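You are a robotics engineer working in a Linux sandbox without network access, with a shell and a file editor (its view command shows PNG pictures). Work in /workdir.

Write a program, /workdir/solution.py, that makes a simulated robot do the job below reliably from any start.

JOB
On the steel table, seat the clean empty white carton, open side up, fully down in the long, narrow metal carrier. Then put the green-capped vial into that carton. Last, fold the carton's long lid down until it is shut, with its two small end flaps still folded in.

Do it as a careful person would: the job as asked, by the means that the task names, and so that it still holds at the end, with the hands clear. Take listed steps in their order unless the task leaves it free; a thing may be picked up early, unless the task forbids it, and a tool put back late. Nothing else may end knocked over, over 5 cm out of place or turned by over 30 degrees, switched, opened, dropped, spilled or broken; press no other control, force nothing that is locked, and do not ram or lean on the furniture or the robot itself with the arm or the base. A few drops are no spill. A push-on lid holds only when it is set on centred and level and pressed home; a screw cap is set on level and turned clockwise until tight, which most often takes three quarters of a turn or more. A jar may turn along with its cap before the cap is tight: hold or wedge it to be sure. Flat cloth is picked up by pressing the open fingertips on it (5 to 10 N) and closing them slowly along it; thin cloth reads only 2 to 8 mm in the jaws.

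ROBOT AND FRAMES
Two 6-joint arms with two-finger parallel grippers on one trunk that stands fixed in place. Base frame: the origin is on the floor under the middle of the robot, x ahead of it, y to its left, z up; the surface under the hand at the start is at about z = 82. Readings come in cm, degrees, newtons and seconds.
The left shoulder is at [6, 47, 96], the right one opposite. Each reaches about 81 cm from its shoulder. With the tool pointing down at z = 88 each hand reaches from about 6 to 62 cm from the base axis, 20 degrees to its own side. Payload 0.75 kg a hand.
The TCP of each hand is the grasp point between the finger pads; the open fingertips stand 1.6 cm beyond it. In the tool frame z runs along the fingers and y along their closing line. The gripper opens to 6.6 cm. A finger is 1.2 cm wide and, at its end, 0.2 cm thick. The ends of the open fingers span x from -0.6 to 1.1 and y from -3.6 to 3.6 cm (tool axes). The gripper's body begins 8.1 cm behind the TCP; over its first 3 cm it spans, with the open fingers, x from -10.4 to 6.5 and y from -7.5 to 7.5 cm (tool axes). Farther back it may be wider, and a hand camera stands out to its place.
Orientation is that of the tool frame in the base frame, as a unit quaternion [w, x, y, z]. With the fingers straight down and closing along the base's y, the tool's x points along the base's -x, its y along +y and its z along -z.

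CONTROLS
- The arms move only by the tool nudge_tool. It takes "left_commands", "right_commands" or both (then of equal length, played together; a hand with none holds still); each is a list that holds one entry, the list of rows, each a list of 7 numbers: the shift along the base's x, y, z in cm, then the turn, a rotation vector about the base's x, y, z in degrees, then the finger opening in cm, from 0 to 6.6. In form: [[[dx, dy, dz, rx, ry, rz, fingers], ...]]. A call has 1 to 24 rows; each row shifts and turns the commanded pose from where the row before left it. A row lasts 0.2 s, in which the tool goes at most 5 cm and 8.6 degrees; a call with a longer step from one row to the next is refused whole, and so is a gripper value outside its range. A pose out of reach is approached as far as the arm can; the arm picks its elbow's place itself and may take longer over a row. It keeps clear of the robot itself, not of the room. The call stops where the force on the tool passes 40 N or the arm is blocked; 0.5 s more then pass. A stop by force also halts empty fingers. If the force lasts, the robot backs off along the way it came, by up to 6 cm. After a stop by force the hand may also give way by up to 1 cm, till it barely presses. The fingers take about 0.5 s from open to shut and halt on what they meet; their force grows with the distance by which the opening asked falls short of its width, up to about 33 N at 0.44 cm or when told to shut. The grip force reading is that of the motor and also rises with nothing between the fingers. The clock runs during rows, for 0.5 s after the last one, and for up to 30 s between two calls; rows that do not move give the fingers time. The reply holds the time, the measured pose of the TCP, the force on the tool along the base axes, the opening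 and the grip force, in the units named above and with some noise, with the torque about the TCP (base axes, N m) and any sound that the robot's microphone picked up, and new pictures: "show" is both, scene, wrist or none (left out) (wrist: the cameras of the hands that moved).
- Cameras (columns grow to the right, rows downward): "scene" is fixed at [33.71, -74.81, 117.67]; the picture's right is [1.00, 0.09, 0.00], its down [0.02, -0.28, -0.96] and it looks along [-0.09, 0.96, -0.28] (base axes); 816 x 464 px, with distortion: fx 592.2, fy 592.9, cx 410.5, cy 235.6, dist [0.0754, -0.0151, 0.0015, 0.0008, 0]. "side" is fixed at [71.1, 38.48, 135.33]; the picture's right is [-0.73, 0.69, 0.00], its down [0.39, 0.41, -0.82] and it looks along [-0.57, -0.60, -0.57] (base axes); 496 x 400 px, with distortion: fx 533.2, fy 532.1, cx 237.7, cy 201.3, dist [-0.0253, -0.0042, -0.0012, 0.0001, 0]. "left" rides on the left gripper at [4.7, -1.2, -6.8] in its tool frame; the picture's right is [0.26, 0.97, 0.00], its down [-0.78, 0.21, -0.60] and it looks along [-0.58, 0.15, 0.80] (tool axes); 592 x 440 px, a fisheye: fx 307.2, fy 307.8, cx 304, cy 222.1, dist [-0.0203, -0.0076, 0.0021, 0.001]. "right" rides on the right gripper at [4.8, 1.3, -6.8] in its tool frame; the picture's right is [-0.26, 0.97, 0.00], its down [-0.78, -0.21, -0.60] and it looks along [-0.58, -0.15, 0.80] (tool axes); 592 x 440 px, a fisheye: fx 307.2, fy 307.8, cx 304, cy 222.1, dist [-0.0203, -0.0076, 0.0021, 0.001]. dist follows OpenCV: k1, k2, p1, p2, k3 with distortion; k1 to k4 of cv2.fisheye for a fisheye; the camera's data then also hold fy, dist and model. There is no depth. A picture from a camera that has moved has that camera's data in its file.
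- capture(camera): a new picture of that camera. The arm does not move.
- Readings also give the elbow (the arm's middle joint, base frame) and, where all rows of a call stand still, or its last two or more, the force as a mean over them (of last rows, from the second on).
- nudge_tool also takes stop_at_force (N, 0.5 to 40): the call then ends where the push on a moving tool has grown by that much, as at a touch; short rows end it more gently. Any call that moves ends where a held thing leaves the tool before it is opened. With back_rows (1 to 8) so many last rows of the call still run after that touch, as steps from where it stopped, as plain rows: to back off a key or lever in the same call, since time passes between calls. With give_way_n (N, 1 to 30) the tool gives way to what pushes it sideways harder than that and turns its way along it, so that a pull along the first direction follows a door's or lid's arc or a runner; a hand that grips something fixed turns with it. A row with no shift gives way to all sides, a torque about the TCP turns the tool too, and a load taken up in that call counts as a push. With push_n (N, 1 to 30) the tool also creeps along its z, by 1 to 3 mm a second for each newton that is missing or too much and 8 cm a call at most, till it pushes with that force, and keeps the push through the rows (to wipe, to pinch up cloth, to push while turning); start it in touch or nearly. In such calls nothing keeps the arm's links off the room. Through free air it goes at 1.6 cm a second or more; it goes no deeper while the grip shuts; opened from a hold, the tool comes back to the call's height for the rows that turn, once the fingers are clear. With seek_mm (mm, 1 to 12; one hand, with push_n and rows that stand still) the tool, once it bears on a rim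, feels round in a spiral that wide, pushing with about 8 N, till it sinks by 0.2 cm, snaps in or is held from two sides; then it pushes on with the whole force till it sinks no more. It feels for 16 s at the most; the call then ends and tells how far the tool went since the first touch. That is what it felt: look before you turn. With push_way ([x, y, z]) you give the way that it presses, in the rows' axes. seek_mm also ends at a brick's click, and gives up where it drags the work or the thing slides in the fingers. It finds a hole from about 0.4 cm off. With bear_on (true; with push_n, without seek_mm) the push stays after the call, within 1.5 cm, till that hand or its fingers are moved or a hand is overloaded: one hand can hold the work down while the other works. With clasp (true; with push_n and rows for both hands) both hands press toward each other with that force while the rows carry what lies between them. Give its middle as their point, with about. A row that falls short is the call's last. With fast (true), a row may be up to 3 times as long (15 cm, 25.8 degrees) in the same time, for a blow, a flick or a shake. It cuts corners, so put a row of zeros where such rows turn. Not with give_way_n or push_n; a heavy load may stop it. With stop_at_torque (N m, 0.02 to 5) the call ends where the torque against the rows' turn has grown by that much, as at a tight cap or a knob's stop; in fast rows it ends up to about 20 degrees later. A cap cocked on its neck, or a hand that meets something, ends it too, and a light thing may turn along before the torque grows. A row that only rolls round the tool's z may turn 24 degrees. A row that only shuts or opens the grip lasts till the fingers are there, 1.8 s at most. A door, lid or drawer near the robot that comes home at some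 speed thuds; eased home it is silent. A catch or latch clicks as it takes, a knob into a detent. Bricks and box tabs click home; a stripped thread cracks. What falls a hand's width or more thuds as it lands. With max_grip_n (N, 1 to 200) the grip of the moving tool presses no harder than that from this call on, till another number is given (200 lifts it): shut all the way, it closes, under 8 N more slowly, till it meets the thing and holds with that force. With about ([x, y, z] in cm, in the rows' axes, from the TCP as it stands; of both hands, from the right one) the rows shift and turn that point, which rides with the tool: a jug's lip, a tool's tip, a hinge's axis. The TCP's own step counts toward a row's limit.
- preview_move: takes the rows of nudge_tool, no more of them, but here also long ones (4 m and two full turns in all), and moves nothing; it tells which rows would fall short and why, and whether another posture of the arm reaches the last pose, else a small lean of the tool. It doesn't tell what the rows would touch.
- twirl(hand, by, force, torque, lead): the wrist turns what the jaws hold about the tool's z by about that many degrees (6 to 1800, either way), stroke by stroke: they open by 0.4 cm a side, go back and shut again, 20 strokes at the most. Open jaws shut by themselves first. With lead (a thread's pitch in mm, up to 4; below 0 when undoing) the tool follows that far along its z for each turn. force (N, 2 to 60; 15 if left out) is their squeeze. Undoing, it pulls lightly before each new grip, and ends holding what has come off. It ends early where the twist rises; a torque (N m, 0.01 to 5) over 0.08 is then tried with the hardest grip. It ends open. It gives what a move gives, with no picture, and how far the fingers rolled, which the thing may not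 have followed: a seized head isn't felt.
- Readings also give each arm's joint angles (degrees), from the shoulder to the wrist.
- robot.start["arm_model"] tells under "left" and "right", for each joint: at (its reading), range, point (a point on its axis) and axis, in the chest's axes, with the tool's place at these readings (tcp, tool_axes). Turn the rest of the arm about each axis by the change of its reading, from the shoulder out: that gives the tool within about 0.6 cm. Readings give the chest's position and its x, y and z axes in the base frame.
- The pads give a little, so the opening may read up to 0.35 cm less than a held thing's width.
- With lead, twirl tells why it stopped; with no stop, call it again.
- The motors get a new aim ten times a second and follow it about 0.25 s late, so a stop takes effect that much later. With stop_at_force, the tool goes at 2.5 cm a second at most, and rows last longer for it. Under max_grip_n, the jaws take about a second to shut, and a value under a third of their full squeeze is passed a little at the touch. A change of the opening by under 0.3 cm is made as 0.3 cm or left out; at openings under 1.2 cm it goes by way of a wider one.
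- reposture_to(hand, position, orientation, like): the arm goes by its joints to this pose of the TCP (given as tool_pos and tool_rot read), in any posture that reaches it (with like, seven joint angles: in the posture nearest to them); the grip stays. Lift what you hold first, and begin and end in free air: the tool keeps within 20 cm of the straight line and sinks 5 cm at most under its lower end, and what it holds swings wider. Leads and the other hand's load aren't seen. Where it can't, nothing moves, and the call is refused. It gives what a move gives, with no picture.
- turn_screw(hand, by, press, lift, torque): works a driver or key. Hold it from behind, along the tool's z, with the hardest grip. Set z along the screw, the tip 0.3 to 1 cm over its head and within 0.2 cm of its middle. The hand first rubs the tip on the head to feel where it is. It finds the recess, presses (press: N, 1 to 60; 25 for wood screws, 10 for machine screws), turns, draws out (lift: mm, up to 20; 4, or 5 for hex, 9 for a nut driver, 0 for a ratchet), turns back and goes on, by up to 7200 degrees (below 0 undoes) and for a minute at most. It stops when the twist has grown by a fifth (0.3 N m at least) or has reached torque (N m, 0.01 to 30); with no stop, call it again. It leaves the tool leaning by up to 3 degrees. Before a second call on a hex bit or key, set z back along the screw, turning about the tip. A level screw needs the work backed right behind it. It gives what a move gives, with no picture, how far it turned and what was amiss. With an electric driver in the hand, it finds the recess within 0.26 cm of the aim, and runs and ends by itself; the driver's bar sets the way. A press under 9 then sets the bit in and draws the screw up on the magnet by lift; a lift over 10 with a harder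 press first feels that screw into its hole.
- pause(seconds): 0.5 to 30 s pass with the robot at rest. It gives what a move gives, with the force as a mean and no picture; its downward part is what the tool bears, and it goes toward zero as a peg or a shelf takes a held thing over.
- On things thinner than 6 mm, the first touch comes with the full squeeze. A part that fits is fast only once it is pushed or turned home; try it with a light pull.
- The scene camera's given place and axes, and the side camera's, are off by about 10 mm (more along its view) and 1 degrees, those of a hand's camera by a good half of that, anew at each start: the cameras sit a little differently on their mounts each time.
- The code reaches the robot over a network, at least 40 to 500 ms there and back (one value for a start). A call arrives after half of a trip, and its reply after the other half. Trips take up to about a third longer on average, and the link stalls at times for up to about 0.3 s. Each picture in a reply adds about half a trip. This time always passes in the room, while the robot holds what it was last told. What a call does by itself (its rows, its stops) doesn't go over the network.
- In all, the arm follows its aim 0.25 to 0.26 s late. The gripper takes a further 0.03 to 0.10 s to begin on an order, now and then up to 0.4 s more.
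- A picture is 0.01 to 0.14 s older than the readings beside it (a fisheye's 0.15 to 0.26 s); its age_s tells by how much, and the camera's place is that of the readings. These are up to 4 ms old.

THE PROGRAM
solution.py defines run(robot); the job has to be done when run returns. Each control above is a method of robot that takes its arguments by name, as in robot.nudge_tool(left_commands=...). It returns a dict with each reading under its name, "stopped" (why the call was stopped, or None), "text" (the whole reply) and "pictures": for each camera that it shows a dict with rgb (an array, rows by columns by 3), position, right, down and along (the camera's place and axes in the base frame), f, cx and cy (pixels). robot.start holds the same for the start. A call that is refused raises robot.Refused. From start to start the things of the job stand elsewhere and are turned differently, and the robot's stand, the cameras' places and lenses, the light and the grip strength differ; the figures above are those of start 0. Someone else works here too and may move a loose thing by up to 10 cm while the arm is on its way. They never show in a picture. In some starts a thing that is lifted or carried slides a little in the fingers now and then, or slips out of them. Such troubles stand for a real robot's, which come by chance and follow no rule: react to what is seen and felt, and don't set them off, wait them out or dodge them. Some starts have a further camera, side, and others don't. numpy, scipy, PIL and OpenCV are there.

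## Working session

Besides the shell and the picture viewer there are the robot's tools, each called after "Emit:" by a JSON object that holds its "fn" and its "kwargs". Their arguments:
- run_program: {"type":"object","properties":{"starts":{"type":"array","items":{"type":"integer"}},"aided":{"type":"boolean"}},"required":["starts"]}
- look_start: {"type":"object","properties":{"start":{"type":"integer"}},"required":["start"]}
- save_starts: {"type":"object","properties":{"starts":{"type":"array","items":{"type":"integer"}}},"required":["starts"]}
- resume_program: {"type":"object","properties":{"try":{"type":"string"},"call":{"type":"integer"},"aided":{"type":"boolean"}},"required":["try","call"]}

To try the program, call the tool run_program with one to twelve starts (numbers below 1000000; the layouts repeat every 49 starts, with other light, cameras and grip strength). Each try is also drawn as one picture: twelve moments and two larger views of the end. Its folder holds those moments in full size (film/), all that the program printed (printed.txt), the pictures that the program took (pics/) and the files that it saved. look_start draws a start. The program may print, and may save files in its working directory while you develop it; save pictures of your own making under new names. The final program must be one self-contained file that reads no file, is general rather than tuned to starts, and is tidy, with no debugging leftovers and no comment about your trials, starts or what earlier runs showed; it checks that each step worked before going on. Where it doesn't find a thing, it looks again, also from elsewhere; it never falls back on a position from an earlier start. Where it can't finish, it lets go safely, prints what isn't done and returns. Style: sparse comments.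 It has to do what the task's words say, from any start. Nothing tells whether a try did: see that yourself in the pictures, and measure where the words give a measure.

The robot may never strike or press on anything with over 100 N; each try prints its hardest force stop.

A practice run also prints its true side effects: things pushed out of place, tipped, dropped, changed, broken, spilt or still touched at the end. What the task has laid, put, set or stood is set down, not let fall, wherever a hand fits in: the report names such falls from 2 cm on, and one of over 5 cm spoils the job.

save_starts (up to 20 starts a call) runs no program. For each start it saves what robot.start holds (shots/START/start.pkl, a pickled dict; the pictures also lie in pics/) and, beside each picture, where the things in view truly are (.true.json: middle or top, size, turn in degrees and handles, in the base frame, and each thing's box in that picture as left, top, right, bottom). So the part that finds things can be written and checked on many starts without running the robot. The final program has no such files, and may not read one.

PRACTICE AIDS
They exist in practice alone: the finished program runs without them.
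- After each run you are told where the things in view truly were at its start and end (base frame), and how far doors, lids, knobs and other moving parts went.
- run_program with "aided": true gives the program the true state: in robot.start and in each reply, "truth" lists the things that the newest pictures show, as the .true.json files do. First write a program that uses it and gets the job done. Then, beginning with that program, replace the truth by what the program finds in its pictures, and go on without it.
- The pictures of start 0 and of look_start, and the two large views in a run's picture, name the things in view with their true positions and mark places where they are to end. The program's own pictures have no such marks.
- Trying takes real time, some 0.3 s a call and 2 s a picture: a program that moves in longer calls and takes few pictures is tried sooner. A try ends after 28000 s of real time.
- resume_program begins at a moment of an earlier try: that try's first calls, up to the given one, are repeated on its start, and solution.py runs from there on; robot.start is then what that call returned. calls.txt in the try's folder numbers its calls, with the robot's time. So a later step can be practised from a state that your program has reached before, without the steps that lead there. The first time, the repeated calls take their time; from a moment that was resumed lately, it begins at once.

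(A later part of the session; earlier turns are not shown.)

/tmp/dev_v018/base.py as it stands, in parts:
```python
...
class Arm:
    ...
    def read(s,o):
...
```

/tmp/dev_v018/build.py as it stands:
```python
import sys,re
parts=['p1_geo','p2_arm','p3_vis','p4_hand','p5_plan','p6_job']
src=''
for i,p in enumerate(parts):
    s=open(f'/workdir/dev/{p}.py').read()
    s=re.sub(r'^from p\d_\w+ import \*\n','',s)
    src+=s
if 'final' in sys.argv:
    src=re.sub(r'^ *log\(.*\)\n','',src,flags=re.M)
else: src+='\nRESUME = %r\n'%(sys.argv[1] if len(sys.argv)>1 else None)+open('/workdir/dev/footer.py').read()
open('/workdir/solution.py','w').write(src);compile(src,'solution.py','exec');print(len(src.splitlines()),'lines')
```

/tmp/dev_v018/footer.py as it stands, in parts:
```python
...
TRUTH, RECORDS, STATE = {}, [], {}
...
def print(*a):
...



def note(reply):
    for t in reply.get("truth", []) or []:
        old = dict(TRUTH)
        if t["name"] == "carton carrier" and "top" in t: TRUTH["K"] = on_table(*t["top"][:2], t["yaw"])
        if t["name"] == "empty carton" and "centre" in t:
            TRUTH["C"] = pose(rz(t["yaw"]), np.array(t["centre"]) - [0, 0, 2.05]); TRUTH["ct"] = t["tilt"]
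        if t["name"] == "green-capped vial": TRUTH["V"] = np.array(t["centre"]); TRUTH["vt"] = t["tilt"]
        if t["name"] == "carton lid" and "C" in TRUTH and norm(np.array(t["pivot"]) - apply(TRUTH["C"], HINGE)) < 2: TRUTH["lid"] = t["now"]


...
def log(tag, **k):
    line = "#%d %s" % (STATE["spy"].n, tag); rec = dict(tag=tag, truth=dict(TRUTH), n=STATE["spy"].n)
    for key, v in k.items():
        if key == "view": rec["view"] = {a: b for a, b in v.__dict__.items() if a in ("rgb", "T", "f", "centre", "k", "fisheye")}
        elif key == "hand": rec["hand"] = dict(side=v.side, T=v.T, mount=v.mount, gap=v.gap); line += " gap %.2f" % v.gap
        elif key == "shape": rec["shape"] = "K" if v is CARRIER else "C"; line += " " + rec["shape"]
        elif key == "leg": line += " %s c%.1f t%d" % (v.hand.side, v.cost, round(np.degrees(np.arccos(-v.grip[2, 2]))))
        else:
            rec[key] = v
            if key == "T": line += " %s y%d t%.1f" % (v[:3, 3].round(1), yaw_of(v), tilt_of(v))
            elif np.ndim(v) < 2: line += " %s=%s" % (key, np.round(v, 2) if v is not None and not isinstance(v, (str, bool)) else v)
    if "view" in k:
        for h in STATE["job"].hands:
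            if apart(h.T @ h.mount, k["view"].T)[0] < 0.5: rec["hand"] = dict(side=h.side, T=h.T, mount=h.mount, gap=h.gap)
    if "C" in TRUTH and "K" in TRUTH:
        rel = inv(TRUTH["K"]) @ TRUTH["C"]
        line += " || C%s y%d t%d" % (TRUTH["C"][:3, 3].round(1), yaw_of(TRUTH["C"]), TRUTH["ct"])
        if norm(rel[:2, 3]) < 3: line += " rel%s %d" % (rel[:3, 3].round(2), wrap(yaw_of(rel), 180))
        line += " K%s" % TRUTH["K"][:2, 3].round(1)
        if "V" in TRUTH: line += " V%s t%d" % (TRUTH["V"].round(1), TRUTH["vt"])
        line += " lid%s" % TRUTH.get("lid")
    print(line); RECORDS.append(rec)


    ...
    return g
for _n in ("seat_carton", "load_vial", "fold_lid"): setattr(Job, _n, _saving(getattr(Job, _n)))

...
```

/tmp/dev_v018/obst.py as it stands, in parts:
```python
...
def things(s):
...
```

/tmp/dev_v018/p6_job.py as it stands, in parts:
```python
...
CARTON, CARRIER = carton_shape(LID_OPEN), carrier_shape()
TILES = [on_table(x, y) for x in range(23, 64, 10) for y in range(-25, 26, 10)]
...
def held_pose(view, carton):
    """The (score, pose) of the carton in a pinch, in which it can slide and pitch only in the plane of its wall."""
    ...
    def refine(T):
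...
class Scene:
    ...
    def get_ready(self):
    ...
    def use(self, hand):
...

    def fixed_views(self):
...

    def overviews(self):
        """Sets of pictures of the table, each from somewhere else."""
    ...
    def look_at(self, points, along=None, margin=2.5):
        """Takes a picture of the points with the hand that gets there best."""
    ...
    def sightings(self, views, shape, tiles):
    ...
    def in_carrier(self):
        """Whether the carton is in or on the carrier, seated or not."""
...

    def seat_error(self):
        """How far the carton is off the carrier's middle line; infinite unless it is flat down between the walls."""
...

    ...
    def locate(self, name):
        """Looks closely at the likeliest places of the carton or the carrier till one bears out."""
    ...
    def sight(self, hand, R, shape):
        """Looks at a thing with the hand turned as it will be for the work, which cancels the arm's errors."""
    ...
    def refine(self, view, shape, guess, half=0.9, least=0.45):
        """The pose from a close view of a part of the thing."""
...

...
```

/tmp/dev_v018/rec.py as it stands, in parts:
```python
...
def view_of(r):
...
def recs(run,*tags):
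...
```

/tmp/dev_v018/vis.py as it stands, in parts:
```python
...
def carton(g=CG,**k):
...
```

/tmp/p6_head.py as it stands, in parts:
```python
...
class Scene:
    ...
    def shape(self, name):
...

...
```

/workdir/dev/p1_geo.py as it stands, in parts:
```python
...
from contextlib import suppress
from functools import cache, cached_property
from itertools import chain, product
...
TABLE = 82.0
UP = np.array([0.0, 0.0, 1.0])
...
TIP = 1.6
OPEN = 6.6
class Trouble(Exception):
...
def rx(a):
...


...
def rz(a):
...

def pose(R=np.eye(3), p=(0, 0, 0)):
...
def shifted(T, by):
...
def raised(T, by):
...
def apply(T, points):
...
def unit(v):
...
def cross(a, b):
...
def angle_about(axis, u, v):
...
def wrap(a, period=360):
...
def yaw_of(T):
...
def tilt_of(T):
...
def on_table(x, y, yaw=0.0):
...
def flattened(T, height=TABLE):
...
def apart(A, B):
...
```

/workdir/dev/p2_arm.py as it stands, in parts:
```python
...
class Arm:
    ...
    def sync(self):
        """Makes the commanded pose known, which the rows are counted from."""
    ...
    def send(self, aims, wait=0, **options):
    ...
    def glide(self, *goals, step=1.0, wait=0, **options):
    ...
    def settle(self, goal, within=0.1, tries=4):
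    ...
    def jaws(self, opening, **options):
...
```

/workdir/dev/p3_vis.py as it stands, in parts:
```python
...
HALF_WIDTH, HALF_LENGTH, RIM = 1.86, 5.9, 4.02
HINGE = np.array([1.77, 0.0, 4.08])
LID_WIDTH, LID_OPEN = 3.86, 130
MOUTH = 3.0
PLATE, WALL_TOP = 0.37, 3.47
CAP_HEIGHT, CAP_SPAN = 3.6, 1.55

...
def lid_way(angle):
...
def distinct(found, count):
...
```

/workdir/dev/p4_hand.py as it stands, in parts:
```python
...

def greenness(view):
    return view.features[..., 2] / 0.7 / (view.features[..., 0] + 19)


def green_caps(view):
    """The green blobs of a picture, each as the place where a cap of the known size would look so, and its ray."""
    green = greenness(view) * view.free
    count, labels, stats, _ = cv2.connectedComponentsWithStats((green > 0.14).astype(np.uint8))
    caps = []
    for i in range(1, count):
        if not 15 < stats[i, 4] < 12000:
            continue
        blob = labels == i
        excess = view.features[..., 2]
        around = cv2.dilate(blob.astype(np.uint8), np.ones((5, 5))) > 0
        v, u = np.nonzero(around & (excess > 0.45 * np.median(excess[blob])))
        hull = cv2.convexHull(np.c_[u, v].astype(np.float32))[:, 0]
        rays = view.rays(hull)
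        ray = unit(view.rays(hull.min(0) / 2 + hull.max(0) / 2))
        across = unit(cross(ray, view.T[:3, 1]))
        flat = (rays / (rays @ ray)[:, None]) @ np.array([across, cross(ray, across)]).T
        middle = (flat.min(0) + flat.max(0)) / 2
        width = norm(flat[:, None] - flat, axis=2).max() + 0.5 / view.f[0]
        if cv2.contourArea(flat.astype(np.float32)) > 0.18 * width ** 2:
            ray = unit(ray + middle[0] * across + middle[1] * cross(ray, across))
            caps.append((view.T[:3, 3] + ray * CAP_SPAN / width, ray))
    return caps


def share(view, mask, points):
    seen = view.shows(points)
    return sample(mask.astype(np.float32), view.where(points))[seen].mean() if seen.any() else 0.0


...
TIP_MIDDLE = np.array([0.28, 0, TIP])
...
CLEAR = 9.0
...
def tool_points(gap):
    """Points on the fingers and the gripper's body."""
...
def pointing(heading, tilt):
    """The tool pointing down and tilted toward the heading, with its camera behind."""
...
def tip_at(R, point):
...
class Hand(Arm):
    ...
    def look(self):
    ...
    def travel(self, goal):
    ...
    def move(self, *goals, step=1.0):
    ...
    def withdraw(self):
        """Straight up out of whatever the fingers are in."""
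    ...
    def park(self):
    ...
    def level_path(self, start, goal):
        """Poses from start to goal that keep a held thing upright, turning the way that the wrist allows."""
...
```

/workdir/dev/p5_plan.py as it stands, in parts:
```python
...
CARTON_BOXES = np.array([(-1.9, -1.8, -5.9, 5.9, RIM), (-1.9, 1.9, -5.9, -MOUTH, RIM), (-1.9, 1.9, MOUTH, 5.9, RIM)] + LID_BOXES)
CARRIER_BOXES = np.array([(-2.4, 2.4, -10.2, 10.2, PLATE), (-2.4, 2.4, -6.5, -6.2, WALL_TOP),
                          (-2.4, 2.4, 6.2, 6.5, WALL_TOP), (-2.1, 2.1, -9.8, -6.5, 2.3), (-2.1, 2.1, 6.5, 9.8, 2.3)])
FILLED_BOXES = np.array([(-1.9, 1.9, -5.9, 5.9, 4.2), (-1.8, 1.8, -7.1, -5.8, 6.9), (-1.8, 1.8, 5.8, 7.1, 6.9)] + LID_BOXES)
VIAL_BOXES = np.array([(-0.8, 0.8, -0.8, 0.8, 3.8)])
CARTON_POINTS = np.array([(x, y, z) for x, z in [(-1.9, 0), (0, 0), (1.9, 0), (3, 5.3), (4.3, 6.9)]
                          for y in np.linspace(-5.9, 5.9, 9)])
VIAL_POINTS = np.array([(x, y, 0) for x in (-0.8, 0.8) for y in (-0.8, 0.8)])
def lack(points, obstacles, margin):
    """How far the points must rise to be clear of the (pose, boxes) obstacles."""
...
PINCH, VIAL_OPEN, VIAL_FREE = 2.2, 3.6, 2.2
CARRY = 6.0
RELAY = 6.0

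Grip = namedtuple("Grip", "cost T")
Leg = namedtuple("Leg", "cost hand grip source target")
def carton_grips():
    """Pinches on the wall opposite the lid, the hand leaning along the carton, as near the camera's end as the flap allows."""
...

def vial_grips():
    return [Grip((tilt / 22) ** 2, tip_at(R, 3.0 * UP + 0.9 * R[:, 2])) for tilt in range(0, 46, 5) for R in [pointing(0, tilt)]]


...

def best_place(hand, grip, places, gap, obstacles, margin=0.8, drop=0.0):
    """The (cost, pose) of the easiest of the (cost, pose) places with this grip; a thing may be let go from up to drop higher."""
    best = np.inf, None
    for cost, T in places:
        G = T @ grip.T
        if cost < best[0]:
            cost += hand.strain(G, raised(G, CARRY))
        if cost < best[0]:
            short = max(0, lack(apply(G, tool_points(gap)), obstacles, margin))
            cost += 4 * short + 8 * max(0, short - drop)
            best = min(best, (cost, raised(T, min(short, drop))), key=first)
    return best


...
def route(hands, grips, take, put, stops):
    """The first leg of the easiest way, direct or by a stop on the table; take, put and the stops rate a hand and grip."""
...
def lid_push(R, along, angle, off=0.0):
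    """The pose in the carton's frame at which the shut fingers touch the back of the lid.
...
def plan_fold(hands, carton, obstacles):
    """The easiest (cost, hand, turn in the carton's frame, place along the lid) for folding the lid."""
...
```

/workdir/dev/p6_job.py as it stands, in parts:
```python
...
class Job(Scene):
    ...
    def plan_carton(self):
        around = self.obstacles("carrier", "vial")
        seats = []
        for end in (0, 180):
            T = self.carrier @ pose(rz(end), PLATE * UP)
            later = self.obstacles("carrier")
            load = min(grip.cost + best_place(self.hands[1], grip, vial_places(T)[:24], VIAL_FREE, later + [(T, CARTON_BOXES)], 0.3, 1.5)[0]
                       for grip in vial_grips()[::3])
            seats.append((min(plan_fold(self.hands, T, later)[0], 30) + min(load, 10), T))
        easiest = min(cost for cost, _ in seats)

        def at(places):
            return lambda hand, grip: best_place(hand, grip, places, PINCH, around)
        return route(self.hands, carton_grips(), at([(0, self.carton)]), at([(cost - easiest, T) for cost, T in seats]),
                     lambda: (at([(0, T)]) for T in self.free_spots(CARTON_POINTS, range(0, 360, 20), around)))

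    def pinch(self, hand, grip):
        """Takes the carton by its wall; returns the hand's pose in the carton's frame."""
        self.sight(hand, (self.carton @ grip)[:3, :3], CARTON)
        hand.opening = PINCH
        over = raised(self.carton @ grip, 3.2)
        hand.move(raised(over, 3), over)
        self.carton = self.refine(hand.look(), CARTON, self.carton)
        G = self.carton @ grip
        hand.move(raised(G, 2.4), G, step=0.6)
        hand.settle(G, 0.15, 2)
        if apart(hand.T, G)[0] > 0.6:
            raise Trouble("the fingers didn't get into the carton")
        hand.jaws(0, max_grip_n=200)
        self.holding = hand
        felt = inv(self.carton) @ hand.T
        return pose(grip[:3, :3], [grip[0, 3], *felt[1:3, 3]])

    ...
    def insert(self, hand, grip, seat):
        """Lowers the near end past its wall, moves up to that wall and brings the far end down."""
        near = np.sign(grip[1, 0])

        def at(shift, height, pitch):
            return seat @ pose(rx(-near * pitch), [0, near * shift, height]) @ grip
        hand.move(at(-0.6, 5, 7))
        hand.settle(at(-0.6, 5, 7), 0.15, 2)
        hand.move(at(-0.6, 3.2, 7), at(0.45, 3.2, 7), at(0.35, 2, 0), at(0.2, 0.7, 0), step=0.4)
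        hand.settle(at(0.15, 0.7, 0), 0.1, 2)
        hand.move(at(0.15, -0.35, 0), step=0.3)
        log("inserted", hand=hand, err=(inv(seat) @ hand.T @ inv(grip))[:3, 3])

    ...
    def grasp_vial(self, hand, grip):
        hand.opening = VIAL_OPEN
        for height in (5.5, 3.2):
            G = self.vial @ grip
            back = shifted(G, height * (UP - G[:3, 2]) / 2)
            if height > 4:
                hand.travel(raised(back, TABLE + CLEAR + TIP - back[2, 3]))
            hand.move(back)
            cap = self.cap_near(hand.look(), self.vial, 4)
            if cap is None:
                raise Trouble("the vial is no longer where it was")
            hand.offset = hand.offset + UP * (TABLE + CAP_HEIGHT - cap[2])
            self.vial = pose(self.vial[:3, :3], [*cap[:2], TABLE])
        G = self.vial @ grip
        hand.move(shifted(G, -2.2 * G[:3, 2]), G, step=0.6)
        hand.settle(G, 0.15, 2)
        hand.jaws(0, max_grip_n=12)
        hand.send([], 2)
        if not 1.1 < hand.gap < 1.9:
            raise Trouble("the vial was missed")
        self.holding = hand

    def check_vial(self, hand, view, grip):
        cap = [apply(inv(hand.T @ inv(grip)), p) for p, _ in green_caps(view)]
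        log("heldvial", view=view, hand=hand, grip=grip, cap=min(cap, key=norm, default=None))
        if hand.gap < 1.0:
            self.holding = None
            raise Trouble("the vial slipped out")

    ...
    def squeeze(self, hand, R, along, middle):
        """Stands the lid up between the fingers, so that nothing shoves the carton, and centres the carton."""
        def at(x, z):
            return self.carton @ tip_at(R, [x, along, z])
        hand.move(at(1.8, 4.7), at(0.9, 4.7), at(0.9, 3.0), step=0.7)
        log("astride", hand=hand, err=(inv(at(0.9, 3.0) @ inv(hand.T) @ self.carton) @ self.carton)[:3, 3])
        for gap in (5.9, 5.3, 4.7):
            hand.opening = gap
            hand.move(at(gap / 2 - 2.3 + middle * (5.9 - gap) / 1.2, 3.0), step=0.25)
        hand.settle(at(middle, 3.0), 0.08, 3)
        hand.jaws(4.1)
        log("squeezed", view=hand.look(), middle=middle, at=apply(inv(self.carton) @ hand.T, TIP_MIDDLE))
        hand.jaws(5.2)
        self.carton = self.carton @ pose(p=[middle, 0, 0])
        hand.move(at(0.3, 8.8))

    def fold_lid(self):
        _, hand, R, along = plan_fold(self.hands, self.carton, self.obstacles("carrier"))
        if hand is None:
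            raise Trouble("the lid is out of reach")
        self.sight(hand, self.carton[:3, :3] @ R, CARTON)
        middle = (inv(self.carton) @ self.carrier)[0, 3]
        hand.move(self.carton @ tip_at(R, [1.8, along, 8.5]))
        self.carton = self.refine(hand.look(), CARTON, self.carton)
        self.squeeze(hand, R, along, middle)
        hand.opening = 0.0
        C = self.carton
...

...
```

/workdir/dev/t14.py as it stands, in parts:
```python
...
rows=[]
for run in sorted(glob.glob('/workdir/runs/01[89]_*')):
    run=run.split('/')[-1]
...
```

View /workdir/view/a.png

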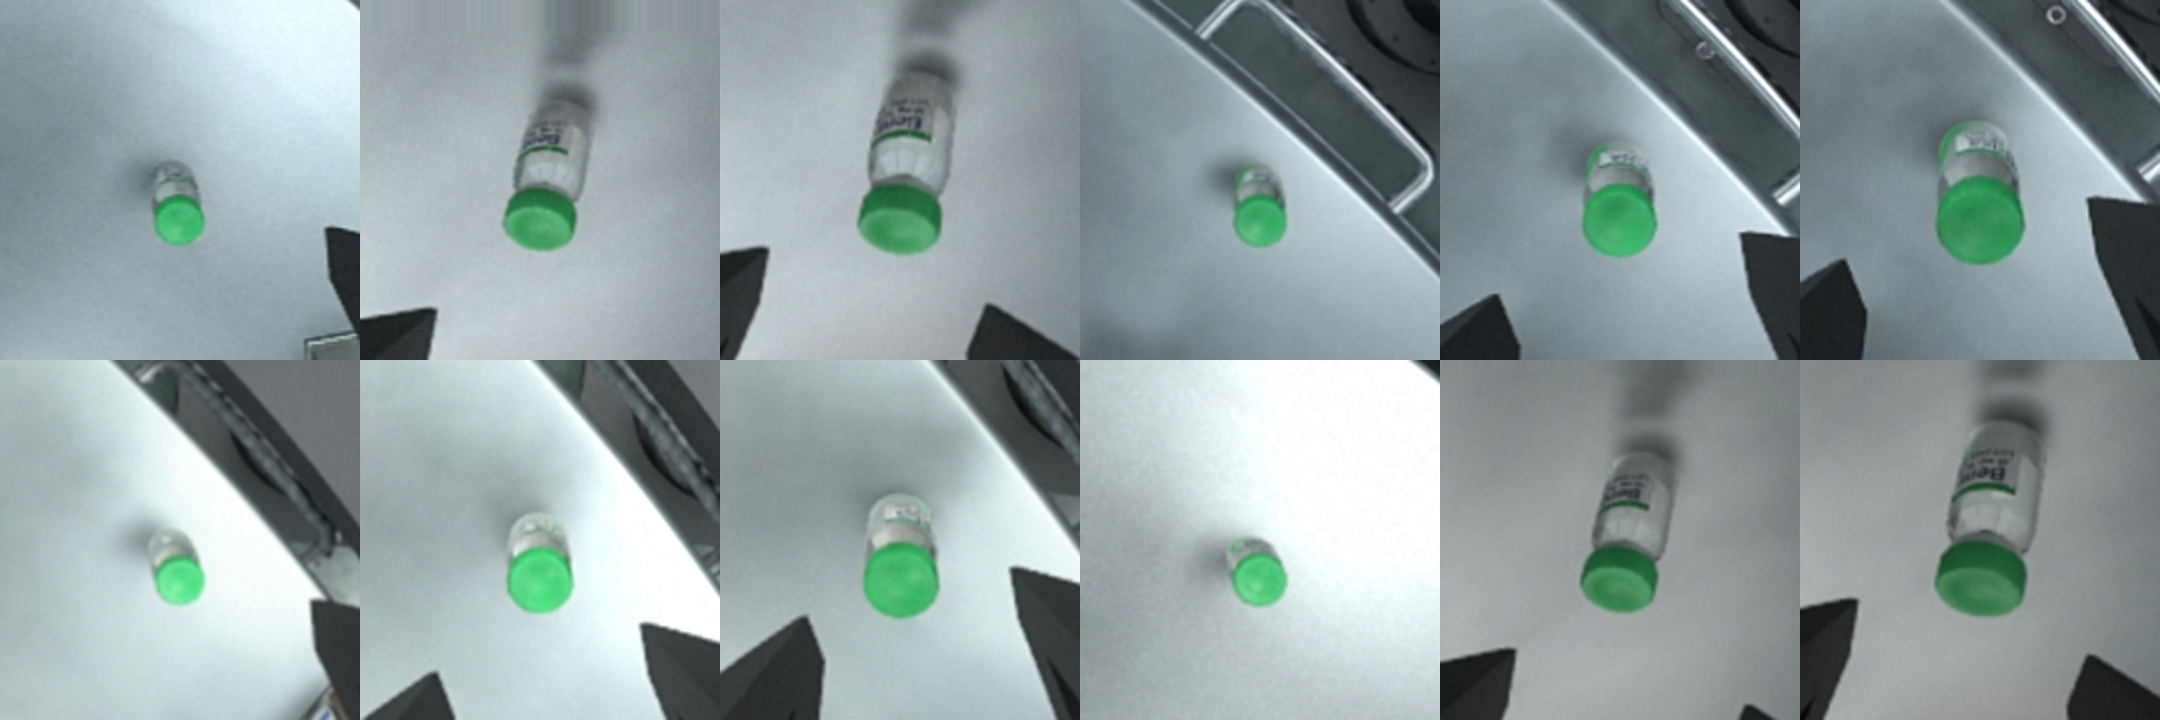

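```bash
cd /workdir/dev; cp /tmp/p6_head.py p6_scene.py; cat >> p6_scene.py <<'E'
    def caps(self, views):
        found = []
        for view in views:
            eye = view.T[:3, 3]
            for cap, height in product(green_caps(view), (CAP_HEIGHT, VIAL_RADIUS)):
                far = (TABLE + height - eye[2]) / cap.ray[2]
                odd = abs(np.log(norm(cap.point - eye) / abs(far)))
                x, y, _ = eye + far * cap.ray
                if far > 0 and odd < 0.35 and 12 < x < 70 and abs(y) < 42:
                    found.append((-odd - 0.1 * (height < 1) - far / 500, on_table(x, y)))
        return [T for _, T in distinct(found, 3)]

    def see_vial(self, hand, view, within):
        """Takes the vial's pose from the nearest cap. A lying vial's frame has x along it."""
        def off(cap):
            return norm(cap.point[:2] - self.vial[:2, 3])
        cap = min((cap for cap in green_caps(view) if -1.5 < cap.point[2] - TABLE < 6.5), key=off, default=None)
        log("vial", view=view, cap=cap and cap.point)
        if cap is None or off(cap) > within:
            return False
        middle, yaw = cap.point, yaw_of(self.vial)
        self.lying = middle[2] < TABLE + 2.2
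        if self.lying:
            way = body_way(view, cap)
            middle, yaw = middle + 1.65 * way, yaw + wrap(angle_about(UP, self.vial[:3, 0], way), 180)
            log("lying", middle=middle, yaw=yaw)
        self.vial = on_table(*middle[:2], yaw)
        if within < 5:
            hand.offset = hand.offset + UP * (TABLE + (VIAL_RADIUS if self.lying else CAP_HEIGHT) - cap.point[2])
        return True

    def locate_vial(self):
        last = self.vial
        elsewhere = (T for views in self.overviews() for T in self.caps(views))
        for guess in chain([] if last is None else [last], elsewhere):
            self.vial = guess
            hand, view = self.look_at(apply(guess, VIAL_POINTS), margin=4)
            if hand and self.see_vial(hand, view, 14):
                return view
        self.vial = last
        raise Trouble("the vial isn't found")

    def obstacles(self, *names):
        boxes = {"carton": CARTON_BOXES, "carrier": CARRIER_BOXES, "vial": VIAL_BOXES}
        known = [(getattr(self, name), boxes[name]) for name in names]
        return [(F, FILLED_BOXES) for F in self.filled] + [(T, b) for T, b in known if T is not None]

    def free_spots(self, points, yaws, obstacles):
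        """Places on the table among the known things."""
        near = min(T[0, 3] for T in (self.carton, self.carrier, self.vial) if T is not None)
        for x, y, yaw in product(np.arange(near, near + 17, 3), range(-9, 16, 3), yaws):
            T = on_table(x, y, yaw)
            P = apply(T, points)
            if P[:, 0].min() > near - 2.5 and lack(P, obstacles, 2.0) <= 0:
                yield T
E
cat > p7_job.py <<'E'
from p6_scene import *


# ---------------------------------------------------------------- the job

@dataclass
class Load:
    """A held thing; grip is the hand's pose in its frame."""
    name: str
    hand: Hand
    grip: np.ndarray
    source: np.ndarray

    @property
    def T(self):
        return self.hand.T @ inv(self.grip)

    @property
    def points(self):
        return CARTON_POINTS if self.name == "carton" else VIAL_POINTS


class Job(Scene):
    def __init__(self, robot):
        super().__init__(robot)
        self.load = None
        self.sure = self.loaded = self.put_in = False

    def survey(self):
        self.locate("carrier")
        self.locate("carton")
        self.sure = True

    # -- holding things

    def around(self, name):
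        return self.obstacles(*{"carton", "carrier", "vial"} - {name})

    def check_hold(self):
        """Looks at the held thing and notes how it lies in the hand by now; returns the view."""
        load, hand = self.load, self.load.hand
        view, held = hand.look(), hand.gap > 1.0
        if load.name == "carton":
            score, T = held_pose(view, self.shape("carton"), load.T)
            far, turn = apart(T, load.T)
            log("held", view=view, hand=hand, grip=load.grip, score=score, slip=np.r_[(inv(load.T) @ T)[1:3, 3], turn])
            held = score > 0.6 or hand.gap > 0.015
            if held and score < 0.45:
                raise Trouble("the carton hangs askew")
            if held and (far > 0.3 or turn > 3):
                load.grip = inv(T) @ hand.T
        else:
            log("heldvial", view=view, hand=hand, grip=load.grip)
        setattr(self, load.name, load.T if held else flattened(load.T))
        if not held:
            self.load = None
            raise Trouble("the %s isn't in the hand" % load.name)
        return view

    def carry(self, target):
        """Lifts the held thing clear of all on the way and takes it level to over the target."""
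        load, hand = self.load, self.load.hand
        points = apply(inv(load.grip), load.points)
        outline = np.concatenate([points, tool_points(0.0)])
        ends = [raised(T, TABLE + CARRY - apply(T, points)[:, 2].min()) for T in (hand.T, target @ load.grip)]
        more = max(0, 0.7 + max(lack(apply(T, outline), self.around(load.name), 1.2) for T in hand.level_path(*ends)))
        path = hand.level_path(*(raised(T, more) for T in ends))
        if hand.adrift:
            hand.move(path[0])
            hand.sync()
        hand.move(*path, step=1.5)

    def release(self, opening):
        hand, self.load = self.load.hand, None
        hand.jaws(opening)
        hand.move(raised(hand.T, 3), step=0.7)
        hand.withdraw()
        hand.opening = OPEN

    def set_down(self, target):
        load, hand = self.load, self.load.hand
        self.carry(target)
        self.check_hold()
        hand.move(raised(target @ load.grip, 1.5))
        hand.settle(raised(target @ load.grip, 1.5), 0.2, 2)
        hand.move(raised(target @ load.grip, -0.3), step=0.4)
        setattr(self, load.name, target)
        self.release(hand.gap + 1.6)

    def put_back(self):
        """Sets the held thing down on the free place nearest to where it came from."""
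        load = self.load
        with suppress(Trouble):
            self.check_hold()
        if self.load is None:
            return
        if load.name == "carton":
            self.carrier = next(iter(self.sightings(self.fixed_views(), CARRIER, TILES)), self.carrier)
        around, source = self.around(load.name), flattened(load.source)
        spots = list(self.free_spots(load.points, yaw_of(source) + np.arange(-60, 61, 30), around))
        if lack(apply(source, load.points), around, 0.5) <= 0:
            spots.append(source)
        places = [(sum(apart(T, source)) / 10, T) for T in spots]
        _, place = best_place(load.hand, Grip(0, load.grip), places, PINCH, around)
        if place is None:
            raise Trouble("there is no free place")
        self.set_down(place)

    def let_go(self):
        """Leaves both hands empty and clear of everything."""
        self.sure = False
        if self.load:
            with suppress(Trouble):
                self.put_back()
        if self.load:
            load, hand = self.load, self.load.hand
            with suppress(Trouble):
                hand.glide(raised(hand.T, TABLE - apply(load.T, load.points)[:, 2].min()), step=0.4, stop_at_force=10)
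            setattr(self, load.name, flattened(load.T))
            with suppress(Trouble):
                self.release(hand.gap + 1.6)
        for hand in self.hands:
            if not hand.parked:
                with suppress(Trouble):
                    hand.withdraw()
                hand.opening = OPEN

    # -- the carton

    def plan_carton(self):
        around, later = self.around("carton"), self.obstacles("carrier")
        seats = []
        for end in (0, 180):
            T = self.carrier @ pose(rz(end), PLATE * UP)
            places, obstacles = vial_places(T, False)[:24], later + [(T, CARTON_BOXES)]
            filling = min(grip.cost + best_place(self.hands[1], grip, places, VIAL_FREE, obstacles, 0.3, 1.5)[0]
                          for grip in vial_grips(False)[::3])
            seats.append((min(plan_fold(self.hands, T, later)[0], 30) + min(filling, 10), T))
        easiest = min(cost for cost, _ in seats)

        def at(places):
            return lambda hand, grip: best_place(hand, grip, places, PINCH, around)
        return route(self.hands, carton_grips(), at([(0, self.carton)]), at([(cost - easiest, T) for cost, T in seats]),
                     lambda: (at([(0, T)]) for T in self.free_spots(CARTON_POINTS, range(0, 360, 20), around)))

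    def pinch(self, hand, grip):
        """Takes the carton by its wall and lifts it."""
        self.sight(hand, (self.carton @ grip)[:3, :3], "carton")
        hand.opening = PINCH
        over = raised(self.carton @ grip, 3.2)
        hand.move(raised(over, 3), over)
        self.refine(hand.look(), "carton")
        G = self.carton @ grip
        hand.move(raised(G, 2.4), G, step=0.6)
        hand.settle(G, 0.15, 2)
        if apart(hand.T, G)[0] > 0.6:
            raise Trouble("the fingers didn't get into the carton")
        hand.jaws(0, max_grip_n=200)
        felt = inv(self.carton) @ hand.T
        self.load = Load("carton", hand, pose(grip[:3, :3], [grip[0, 3], *felt[1:3, 3]]), self.carton)
        hand.move(raised(hand.T, 3))
        self.check_hold()

    def insert(self, seat):
        """Lowers the near end past its wall, moves up to that wall and brings the far end down."""
        hand, near = self.load.hand, np.sign(self.load.grip[1, 0])

        def at(shift, height, pitch):
            return seat @ pose(rx(-near * pitch), [0, near * shift, height]) @ self.load.grip
        hand.move(at(-0.6, (inv(seat) @ self.load.T)[2, 3], 0), at(-0.6, 5, 7))
        self.check_hold()
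        hand.settle(at(-0.6, 5, 7), 0.15, 2)
        hand.move(at(-0.6, 3.2, 7), at(0.45, 3.2, 7), at(0.35, 2, 0), at(0.2, 0.7, 0), step=0.4)
        hand.settle(at(0.15, 0.7, 0), 0.1, 2)
        hand.move(at(0.15, -0.35, 0), step=0.3)
        log("inserted", hand=hand, err=(inv(seat) @ self.load.T)[:3, 3])
        self.check_hold()
        if (inv(seat) @ self.load.T)[2, 3] > 1.0 or tilt_of(self.load.T) > 8:
            raise Trouble("the carton caught on the carrier")

    def seat_carton(self):
        if self.lid < 95:
            raise Trouble("the carton's lid is in the way")
        leg, direct = self.plan_carton()
        log("leg", leg=leg, direct=direct)
        hand = self.use(leg.hand)
        if not direct:
            self.pinch(hand, leg.grip)
            self.set_down(leg.target)
            return self.locate("carton")
        end, R = inv(self.carrier) @ leg.target, (leg.target @ leg.grip)[:3, :3]
        self.sight(hand, R, "carrier")
        if not self.in_carrier():
            over = raised(self.carrier @ end @ leg.grip, 4.5)
            over = raised(over, max(0, 1.2 + lack(apply(over, tool_points(OPEN)), self.around("carrier"), 1.5)))
            hand.move(raised(over, 1.5), over)
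            self.refine(hand.look(), "carrier", 1.5)
        carrier, trued = self.carrier, (hand.skew, hand.offset)
        self.pinch(hand, leg.grip)
        self.carrier, (hand.skew, hand.offset) = carrier, trued
        self.carry(carrier @ end @ pose(p=[3.5, 4 * np.sign(leg.grip[1, 0]), 0]))
        self.refine(self.check_hold(), "carrier", 2.0)
        log("hover", d=(inv(carrier) @ self.carrier)[:3, 3])
        if apart(self.carrier, carrier)[0] < 0.8:
            self.carrier = carrier
        self.insert(self.carrier @ end)
        self.carton = self.carrier @ end
        self.release(1.6)
        self.sight(hand, R, "carton")

    # -- the vial

    def plan_vial(self):
        around, places = self.around("vial"), vial_places(self.carton, self.lying)

        def at(T):
            turns = [(0, T @ pose(rz(turn))) for turn in range(0, 360, 180 if self.lying else 15)]
            return lambda hand, grip: best_place(hand, grip, turns, VIAL_OPEN, around)
        return route(self.hands, vial_grips(self.lying), at(self.vial),
                     lambda hand, grip: best_place(hand, grip, places, VIAL_FREE, around, 0.3, 3.2 if self.lying else 1.5),
                     lambda: (at(T) for T in self.free_spots(VIAL_POINTS, range(0, 180, 30 if self.lying else 180), around)))

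    def grasp_vial(self, hand, grip):
        hand.opening, lying = VIAL_OPEN, self.lying
        for height in (5.5, 3.2):
            G = self.vial @ grip
            back = shifted(G, height * (UP - G[:3, 2]) / 2)
            if height > 4:
                hand.travel(raised(back, TABLE + CLEAR + TIP - back[2, 3]))
            hand.move(back)
            if not self.see_vial(hand, hand.look(), 4) or self.lying != lying:
                raise Trouble("the vial is no longer where it was")
        G = self.vial @ grip
        hand.move(shifted(G, -2.2 * G[:3, 2]), G, step=0.6)
        hand.settle(G, 0.15, 2)
        hand.jaws(0, max_grip_n=12)
        hand.send([], 2)
        if not 1.1 < hand.gap < 1.9:
            hand.jaws(VIAL_OPEN)
            raise Trouble("the vial was missed")
        self.load = Load("vial", hand, grip, self.vial)
        hand.move(raised(hand.T, 3))

    def vial_is_in(self):
        """Looks for the vial, and tells whether it is in the carton."""
        try:
            view = self.locate_vial()
        except Trouble:
            if self.put_in:
                print("The vial was let go inside the carton and isn't to be seen anywhere else.")
                return True
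            raise
        if lack(apply(self.vial, VIAL_POINTS), self.obstacles("carton"), 1.5) <= 0:
            return False
        self.refine(view, "carton", 3.0)
        return holds_vial(view, self.carton)

    def load_vial(self):
        self.loaded = self.vial_is_in()
        if self.loaded:
            return
        if self.lid < 95:
            raise Trouble("the carton's lid is in the way")
        leg, direct = self.plan_vial()
        log("leg", leg=leg, direct=direct)
        hand, self.vial, self.put_in = self.use(leg.hand), leg.source, False
        if not direct:
            self.grasp_vial(hand, leg.grip)
            return self.set_down(leg.target)
        place = inv(self.carton) @ leg.target
        self.sight(hand, (leg.target @ leg.grip)[:3, :3], "carton")
        if self.seat_error() > SEATED:
            return
        trued = hand.skew, hand.offset
        self.grasp_vial(hand, leg.grip)
        hand.skew, hand.offset = trued
        self.carry(self.carton @ place)
        self.refine(self.check_hold(), "carton", 1.2)
        G = self.carton @ place @ leg.grip
        over = raised(G, 4.75 - place[2, 3])
        hand.move(over)
        hand.settle(over, 0.1, 3)
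        hand.move(G, step=0.5)
        log("lowered", hand=hand, err=(inv(self.carton @ place) @ self.load.T)[:3, 3])
        if apart(hand.T, G)[0] > 1.0:
            raise Trouble("the vial caught on the carton")
        self.vial, self.put_in = flattened(self.load.T), hand.gap > 1.0
        self.release(VIAL_FREE)
        view = self.sight(hand, G[:3, :3], "carton")
        self.loaded = holds_vial(view, self.carton)

    # -- the lid

    def squeeze(self, hand, R, along, middle):
        """Stands the lid up between the fingers, so that nothing shoves the carton, and centres the carton."""
        def at(x, z):
            return self.carton @ tip_at(R, [x, along, z])
        astride = max(1.8, HINGE[0] + LID_WIDTH * lid_way(self.lid)[0] - 2.45)
        hand.move(at(astride, 8.5), at(astride, 4.7), at(0.9, 4.7), at(0.9, 3.0), step=0.7)
        for gap in (5.9, 5.3, 4.7):
            hand.opening = gap
            hand.move(at(gap / 2 - 2.3 + middle * (5.9 - gap) / 1.2, 3.0), step=0.25)
        hand.settle(at(middle, 3.0), 0.08, 3)
        hand.jaws(4.1)
        log("squeezed", middle=middle, at=apply(inv(self.carton) @ hand.T, TIP_MIDDLE))
        hand.jaws(5.2)
        self.carton = self.carton @ pose(p=[middle, 0, 0])
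        hand.move(at(0.3, 8.8))

    def push_lid(self, hand, R, along):
        def at(angle, off=0.0):
            return self.carton @ lid_push(R, along, angle, off)
        angle, hand.opening = min(105, self.lid + 15), 0.0
        start = at(angle, 0.7)
        hand.move(raised(start, max(1.8, hand.T[2, 3] - start[2, 3])))
        hand.move(start)
        hand.move(*map(at, range(angle, 14, -10)), step=0.4)
        hand.move(at(10), at(0), at(0, -0.4), step=0.1)
        self.lid = 0
        hand.move(raised(hand.T, 3))

    def fold_lid(self):
        _, hand, R, along = plan_fold(self.hands, self.carton, self.obstacles("carrier"))
        if hand is None:
            raise Trouble("the lid is out of reach")
        self.sight(hand, self.carton[:3, :3] @ R, "carton")
        error, middle = self.seat_error(), (inv(self.carton) @ self.carrier)[0, 3]
        if error > SEATED:
            return
        hand.move(self.carton @ tip_at(R, [1.8, along, 8.5]))
        self.refine(hand.look(), "carton")
        if self.lid > 100 or error > CENTRED:
            self.squeeze(hand, R, along, middle)
        if self.lid > 0:
            self.push_lid(hand, R, along)
        hand.withdraw()
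        self.sight(hand, self.carton[:3, :3] @ R, "carton")
        log("shut", lid=self.lid, error=self.seat_error())

    # -- the order of things

    def undone(self):
        """The steps that are left, each with what it is for."""
        steps = [(not self.sure, self.survey, "finding the carton and the carrier"),
                 (self.seat_error() > SEATED, self.seat_carton, "seating the carton in the carrier"),
                 (not self.loaded, self.load_vial, "putting the vial into the carton"),
                 (self.lid > 0, self.fold_lid, "shutting the lid"),
                 (self.seat_error() > CENTRED, self.fold_lid, "centring the carton")]
        return [(step, purpose) for left, step, purpose in steps if left]


def run(robot):
    job = Job(robot)
    with suppress(Trouble):
        job.get_ready()
    for _ in range(20):
        if not job.undone():
            break
        step, purpose = job.undone()[0]
        try:
            step()
        except (Trouble, robot.Refused) as trouble:
            print("Trouble in %s: %s." % (purpose, trouble))
            job.let_go()
    for hand in job.hands:
        with suppress(Trouble):
            hand.park()
    left = [purpose for _, purpose in job.undone()]
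    print("Not done: %s." % ", ".join(left) if left else "The carton is seated, holds the vial and is shut.")
E
rm p6_job.py; sed -i 's/p6_job/p7_job/g' rec.py t8.py; sed -i "s/'p6_job'/'p6_scene','p7_job'/" build.py
python - <<'E'
def sub(f,a,b,n=1):
    s=open(f).read();assert a in s,(f,a);open(f,'w').write(s.replace(a,b,n))
sub('p1_geo.py','from functools','from dataclasses import dataclass\nfrom functools')
sub('p3_vis.py','CAP_HEIGHT, CAP_SPAN = 3.6, 1.55','CAP_HEIGHT, CAP_SPAN, VIAL_RADIUS = 3.6, 1.55, 0.8')
s=open('p4_hand.py').read()
a=s.index('def greenness');b=s.index('def share(')
s=s[:a]+'''Cap = namedtuple("Cap", "point ray wide")


def green_caps(view):
    """The green blobs of a picture: where a cap of the known size would look so, its ray and the way in which it is widest."""
    excess = view.features[..., 2]
    green = excess / 0.7 / (view.features[..., 0] + 19) * view.free
    count, labels, stats, _ = cv2.connectedComponentsWithStats((green > 0.14).astype(np.uint8))
    caps = []
    for i in range(1, count):
        if not 15 < stats[i, 4] < 12000:
            continue
        blob = labels == i
        around = cv2.dilate(blob.astype(np.uint8), np.ones((5, 5))) > 0
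        v, u = np.nonzero(around & (excess > 0.45 * np.median(excess[blob])))
        rays = view.rays(np.c_[u, v])
        ray = unit(rays.mean(0))
        across = unit(cross(ray, view.T[:3, 1]))
        axes = np.array([across, cross(ray, across)])
        flat = (rays / (rays @ ray)[:, None]) @ axes.T
        spread, ways = np.linalg.eigh(np.cov(flat.T))
        low, high = (flat @ ways).min(0), (flat @ ways).max(0)
        if spread[0] > 0.06 * spread[1]:
            ray = unit(ray + ways @ (low + high) / 2 @ axes)
            width = (high - low).max() + 0.9 / view.f[0]
            caps.append(Cap(view.T[:3, 3] + ray * CAP_SPAN / width, ray, ways[:, 1] @ axes))
    return caps


def body_way(view, cap):
    """The way from a lying vial's cap to its foot: square to the cap, on the side that shows more detail."""
    grey = np.log(view.features[..., 0] + 10)
    detail = np.hypot(*np.gradient(grey)).clip(0, 0.05)
    way = unit(cross(cap.wide, UP))
    body = np.array([a * way + b * cross(way, UP) for a in np.linspace(0.8, 3.2, 13) for b in np.linspace(-0.8, 0.8, 9)])
    return way * max((1, -1), key=lambda s: share(view, detail, cap.point + s * body))


def holds_vial(view, carton):
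    """Whether a green cap is seen through the carton's mouth."""
    for cap in green_caps(view):
        point, ray = apply(inv(carton), cap.point), cap.ray @ carton[:3, :3]
        x, y, _ = point + ray * (RIM - point[2]) / ray[2]
        log("inside", at=np.r_[x, y, point[2]])
        if abs(x) < HALF_WIDTH and abs(y) < MOUTH + 0.2 and -4 < point[2] < RIM + 1.2:
            return True
    return False


'''+s[b:]
open('p4_hand.py','w').write(s)
s=open('p5_plan.py').read()
a=s.index('def vial_grips');b=s.index('def best_place')
s=s[:a]+'''def vial_grips(lying):
    height, beyond = (VIAL_RADIUS + 0.1, 0.5) if lying else (3.0, 0.9)
    turns = [(tilt, pointing(0, tilt)) for tilt in (range(-20, 36, 5) if lying else range(0, 46, 5))]
    return [Grip((tilt / 22) ** 2, tip_at(R, height * UP + beyond * R[:, 2])) for tilt, R in turns]


def vial_places(carton, lying):
    if lying:
        return [(0, carton @ pose(rz(turn), 2.3 * UP)) for turn in (90, -90)]
    return [(0.3 * abs(y) + abs(x), carton @ pose(rz(turn), [x, y, 0.35]))
            for x, y in [(0, 0), (0.4, 0), (0, 1.5), (0, -1.5)] for turn in range(0, 360, 15)]


'''+s[b:]
s=s.replace("RELAY = 6.0\n","RELAY = 6.0\nSEATED, CENTRED = 1.0, 0.5\n")
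open('p5_plan.py','w').write(s)
sub('p7_job.py','0.3, 3.2 if self.lying else 1.5)','0.3, 1.5)')
s=open('footer.py').read()
s=s.replace('("seat_carton", "load_vial", "fold_lid")','("survey", "seat_carton", "load_vial", "fold_lid")')
s=s.replace('''rec["shape"] = "K" if v is CARRIER else "C"''','''rec["shape"] = "K" if v is CARRIER else "C"''')
s=s.replace('''if t["name"] == "green-capped vial": TRUTH["V"] = np.array(t["centre"]); TRUTH["vt"] = t["tilt"]''','''if t["name"] == "green-capped vial": TRUTH["V"] = np.array(t["centre"]); TRUTH["vt"] = t["tilt"]; TRUTH["vraw"] = t
        if t["name"] == "flip-off cap" and "V" in TRUTH and norm(t["centre"] - TRUTH["V"]) < 3: TRUTH["cap"] = np.array(t["centre"])''')
open('footer.py','w').write(s)
E
cat > t16.py <<'E'
from rec import *
import importlib.util
old=open('/tmp/dev_v018/p4_hand.py').read();ns=dict(globals());exec(old[old.index('def greenness'):old.index('def share(')],ns)
d=[]
for run in sorted(glob.glob('/workdir/runs/01[89]_*')):
    for r in recs(run.split('/')[-1],'vial'):
        if r['cap'] is None: continue
        v=view_of(r);a=min((p for p,_ in ns['green_caps'](v)),key=lambda p:norm(p-r['cap']));cs=green_caps(v)
        b=min((c.point for c in cs),key=lambda p:norm(p-r['cap']))
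        d.append([norm(a-v.T[:3,3]),norm(b-v.T[:3,3])-norm(a-v.T[:3,3]),norm(a-b),len(cs),a[2],b[2]])
d=np.array(d);print(d[np.argsort(d[:,0])][::3]);print(d.mean(0),d.std(0))
E
python t16.py; python build.py
```

```text
[[10.22  0.11  0.11  2.   85.63 85.55]
 [10.52  0.24  0.24  2.   85.63 85.45]
 [11.27  0.25  0.25  4.   85.7  85.55]
 [12.23 -0.03  0.04  2.   85.61 85.63]
 [12.46 -0.01  0.01  2.   85.78 85.79]
 [13.27  0.1   0.1   6.   85.48 85.41]
 [13.73  0.05  0.05  1.   85.73 85.69]
 [14.08  0.04  0.05  5.   86.14 86.12]
 [14.57 -0.    0.    1.   86.44 86.44]
 [15.86  0.13  0.14  3.   86.36 86.28]
 [17.15 -0.06  0.06  2.   85.4  85.45]
 [17.54  0.03  0.03  3.   85.61 85.59]
 [18.19 -0.01  0.01  1.   85.41 85.42]
 [20.84 -0.29  0.29  1.   86.74 86.87]]
[14.35  0.03  0.12  2.12 85.8  85.77] [2.71 0.14 0.08 1.38 0.32 0.35]
1728 lines
```

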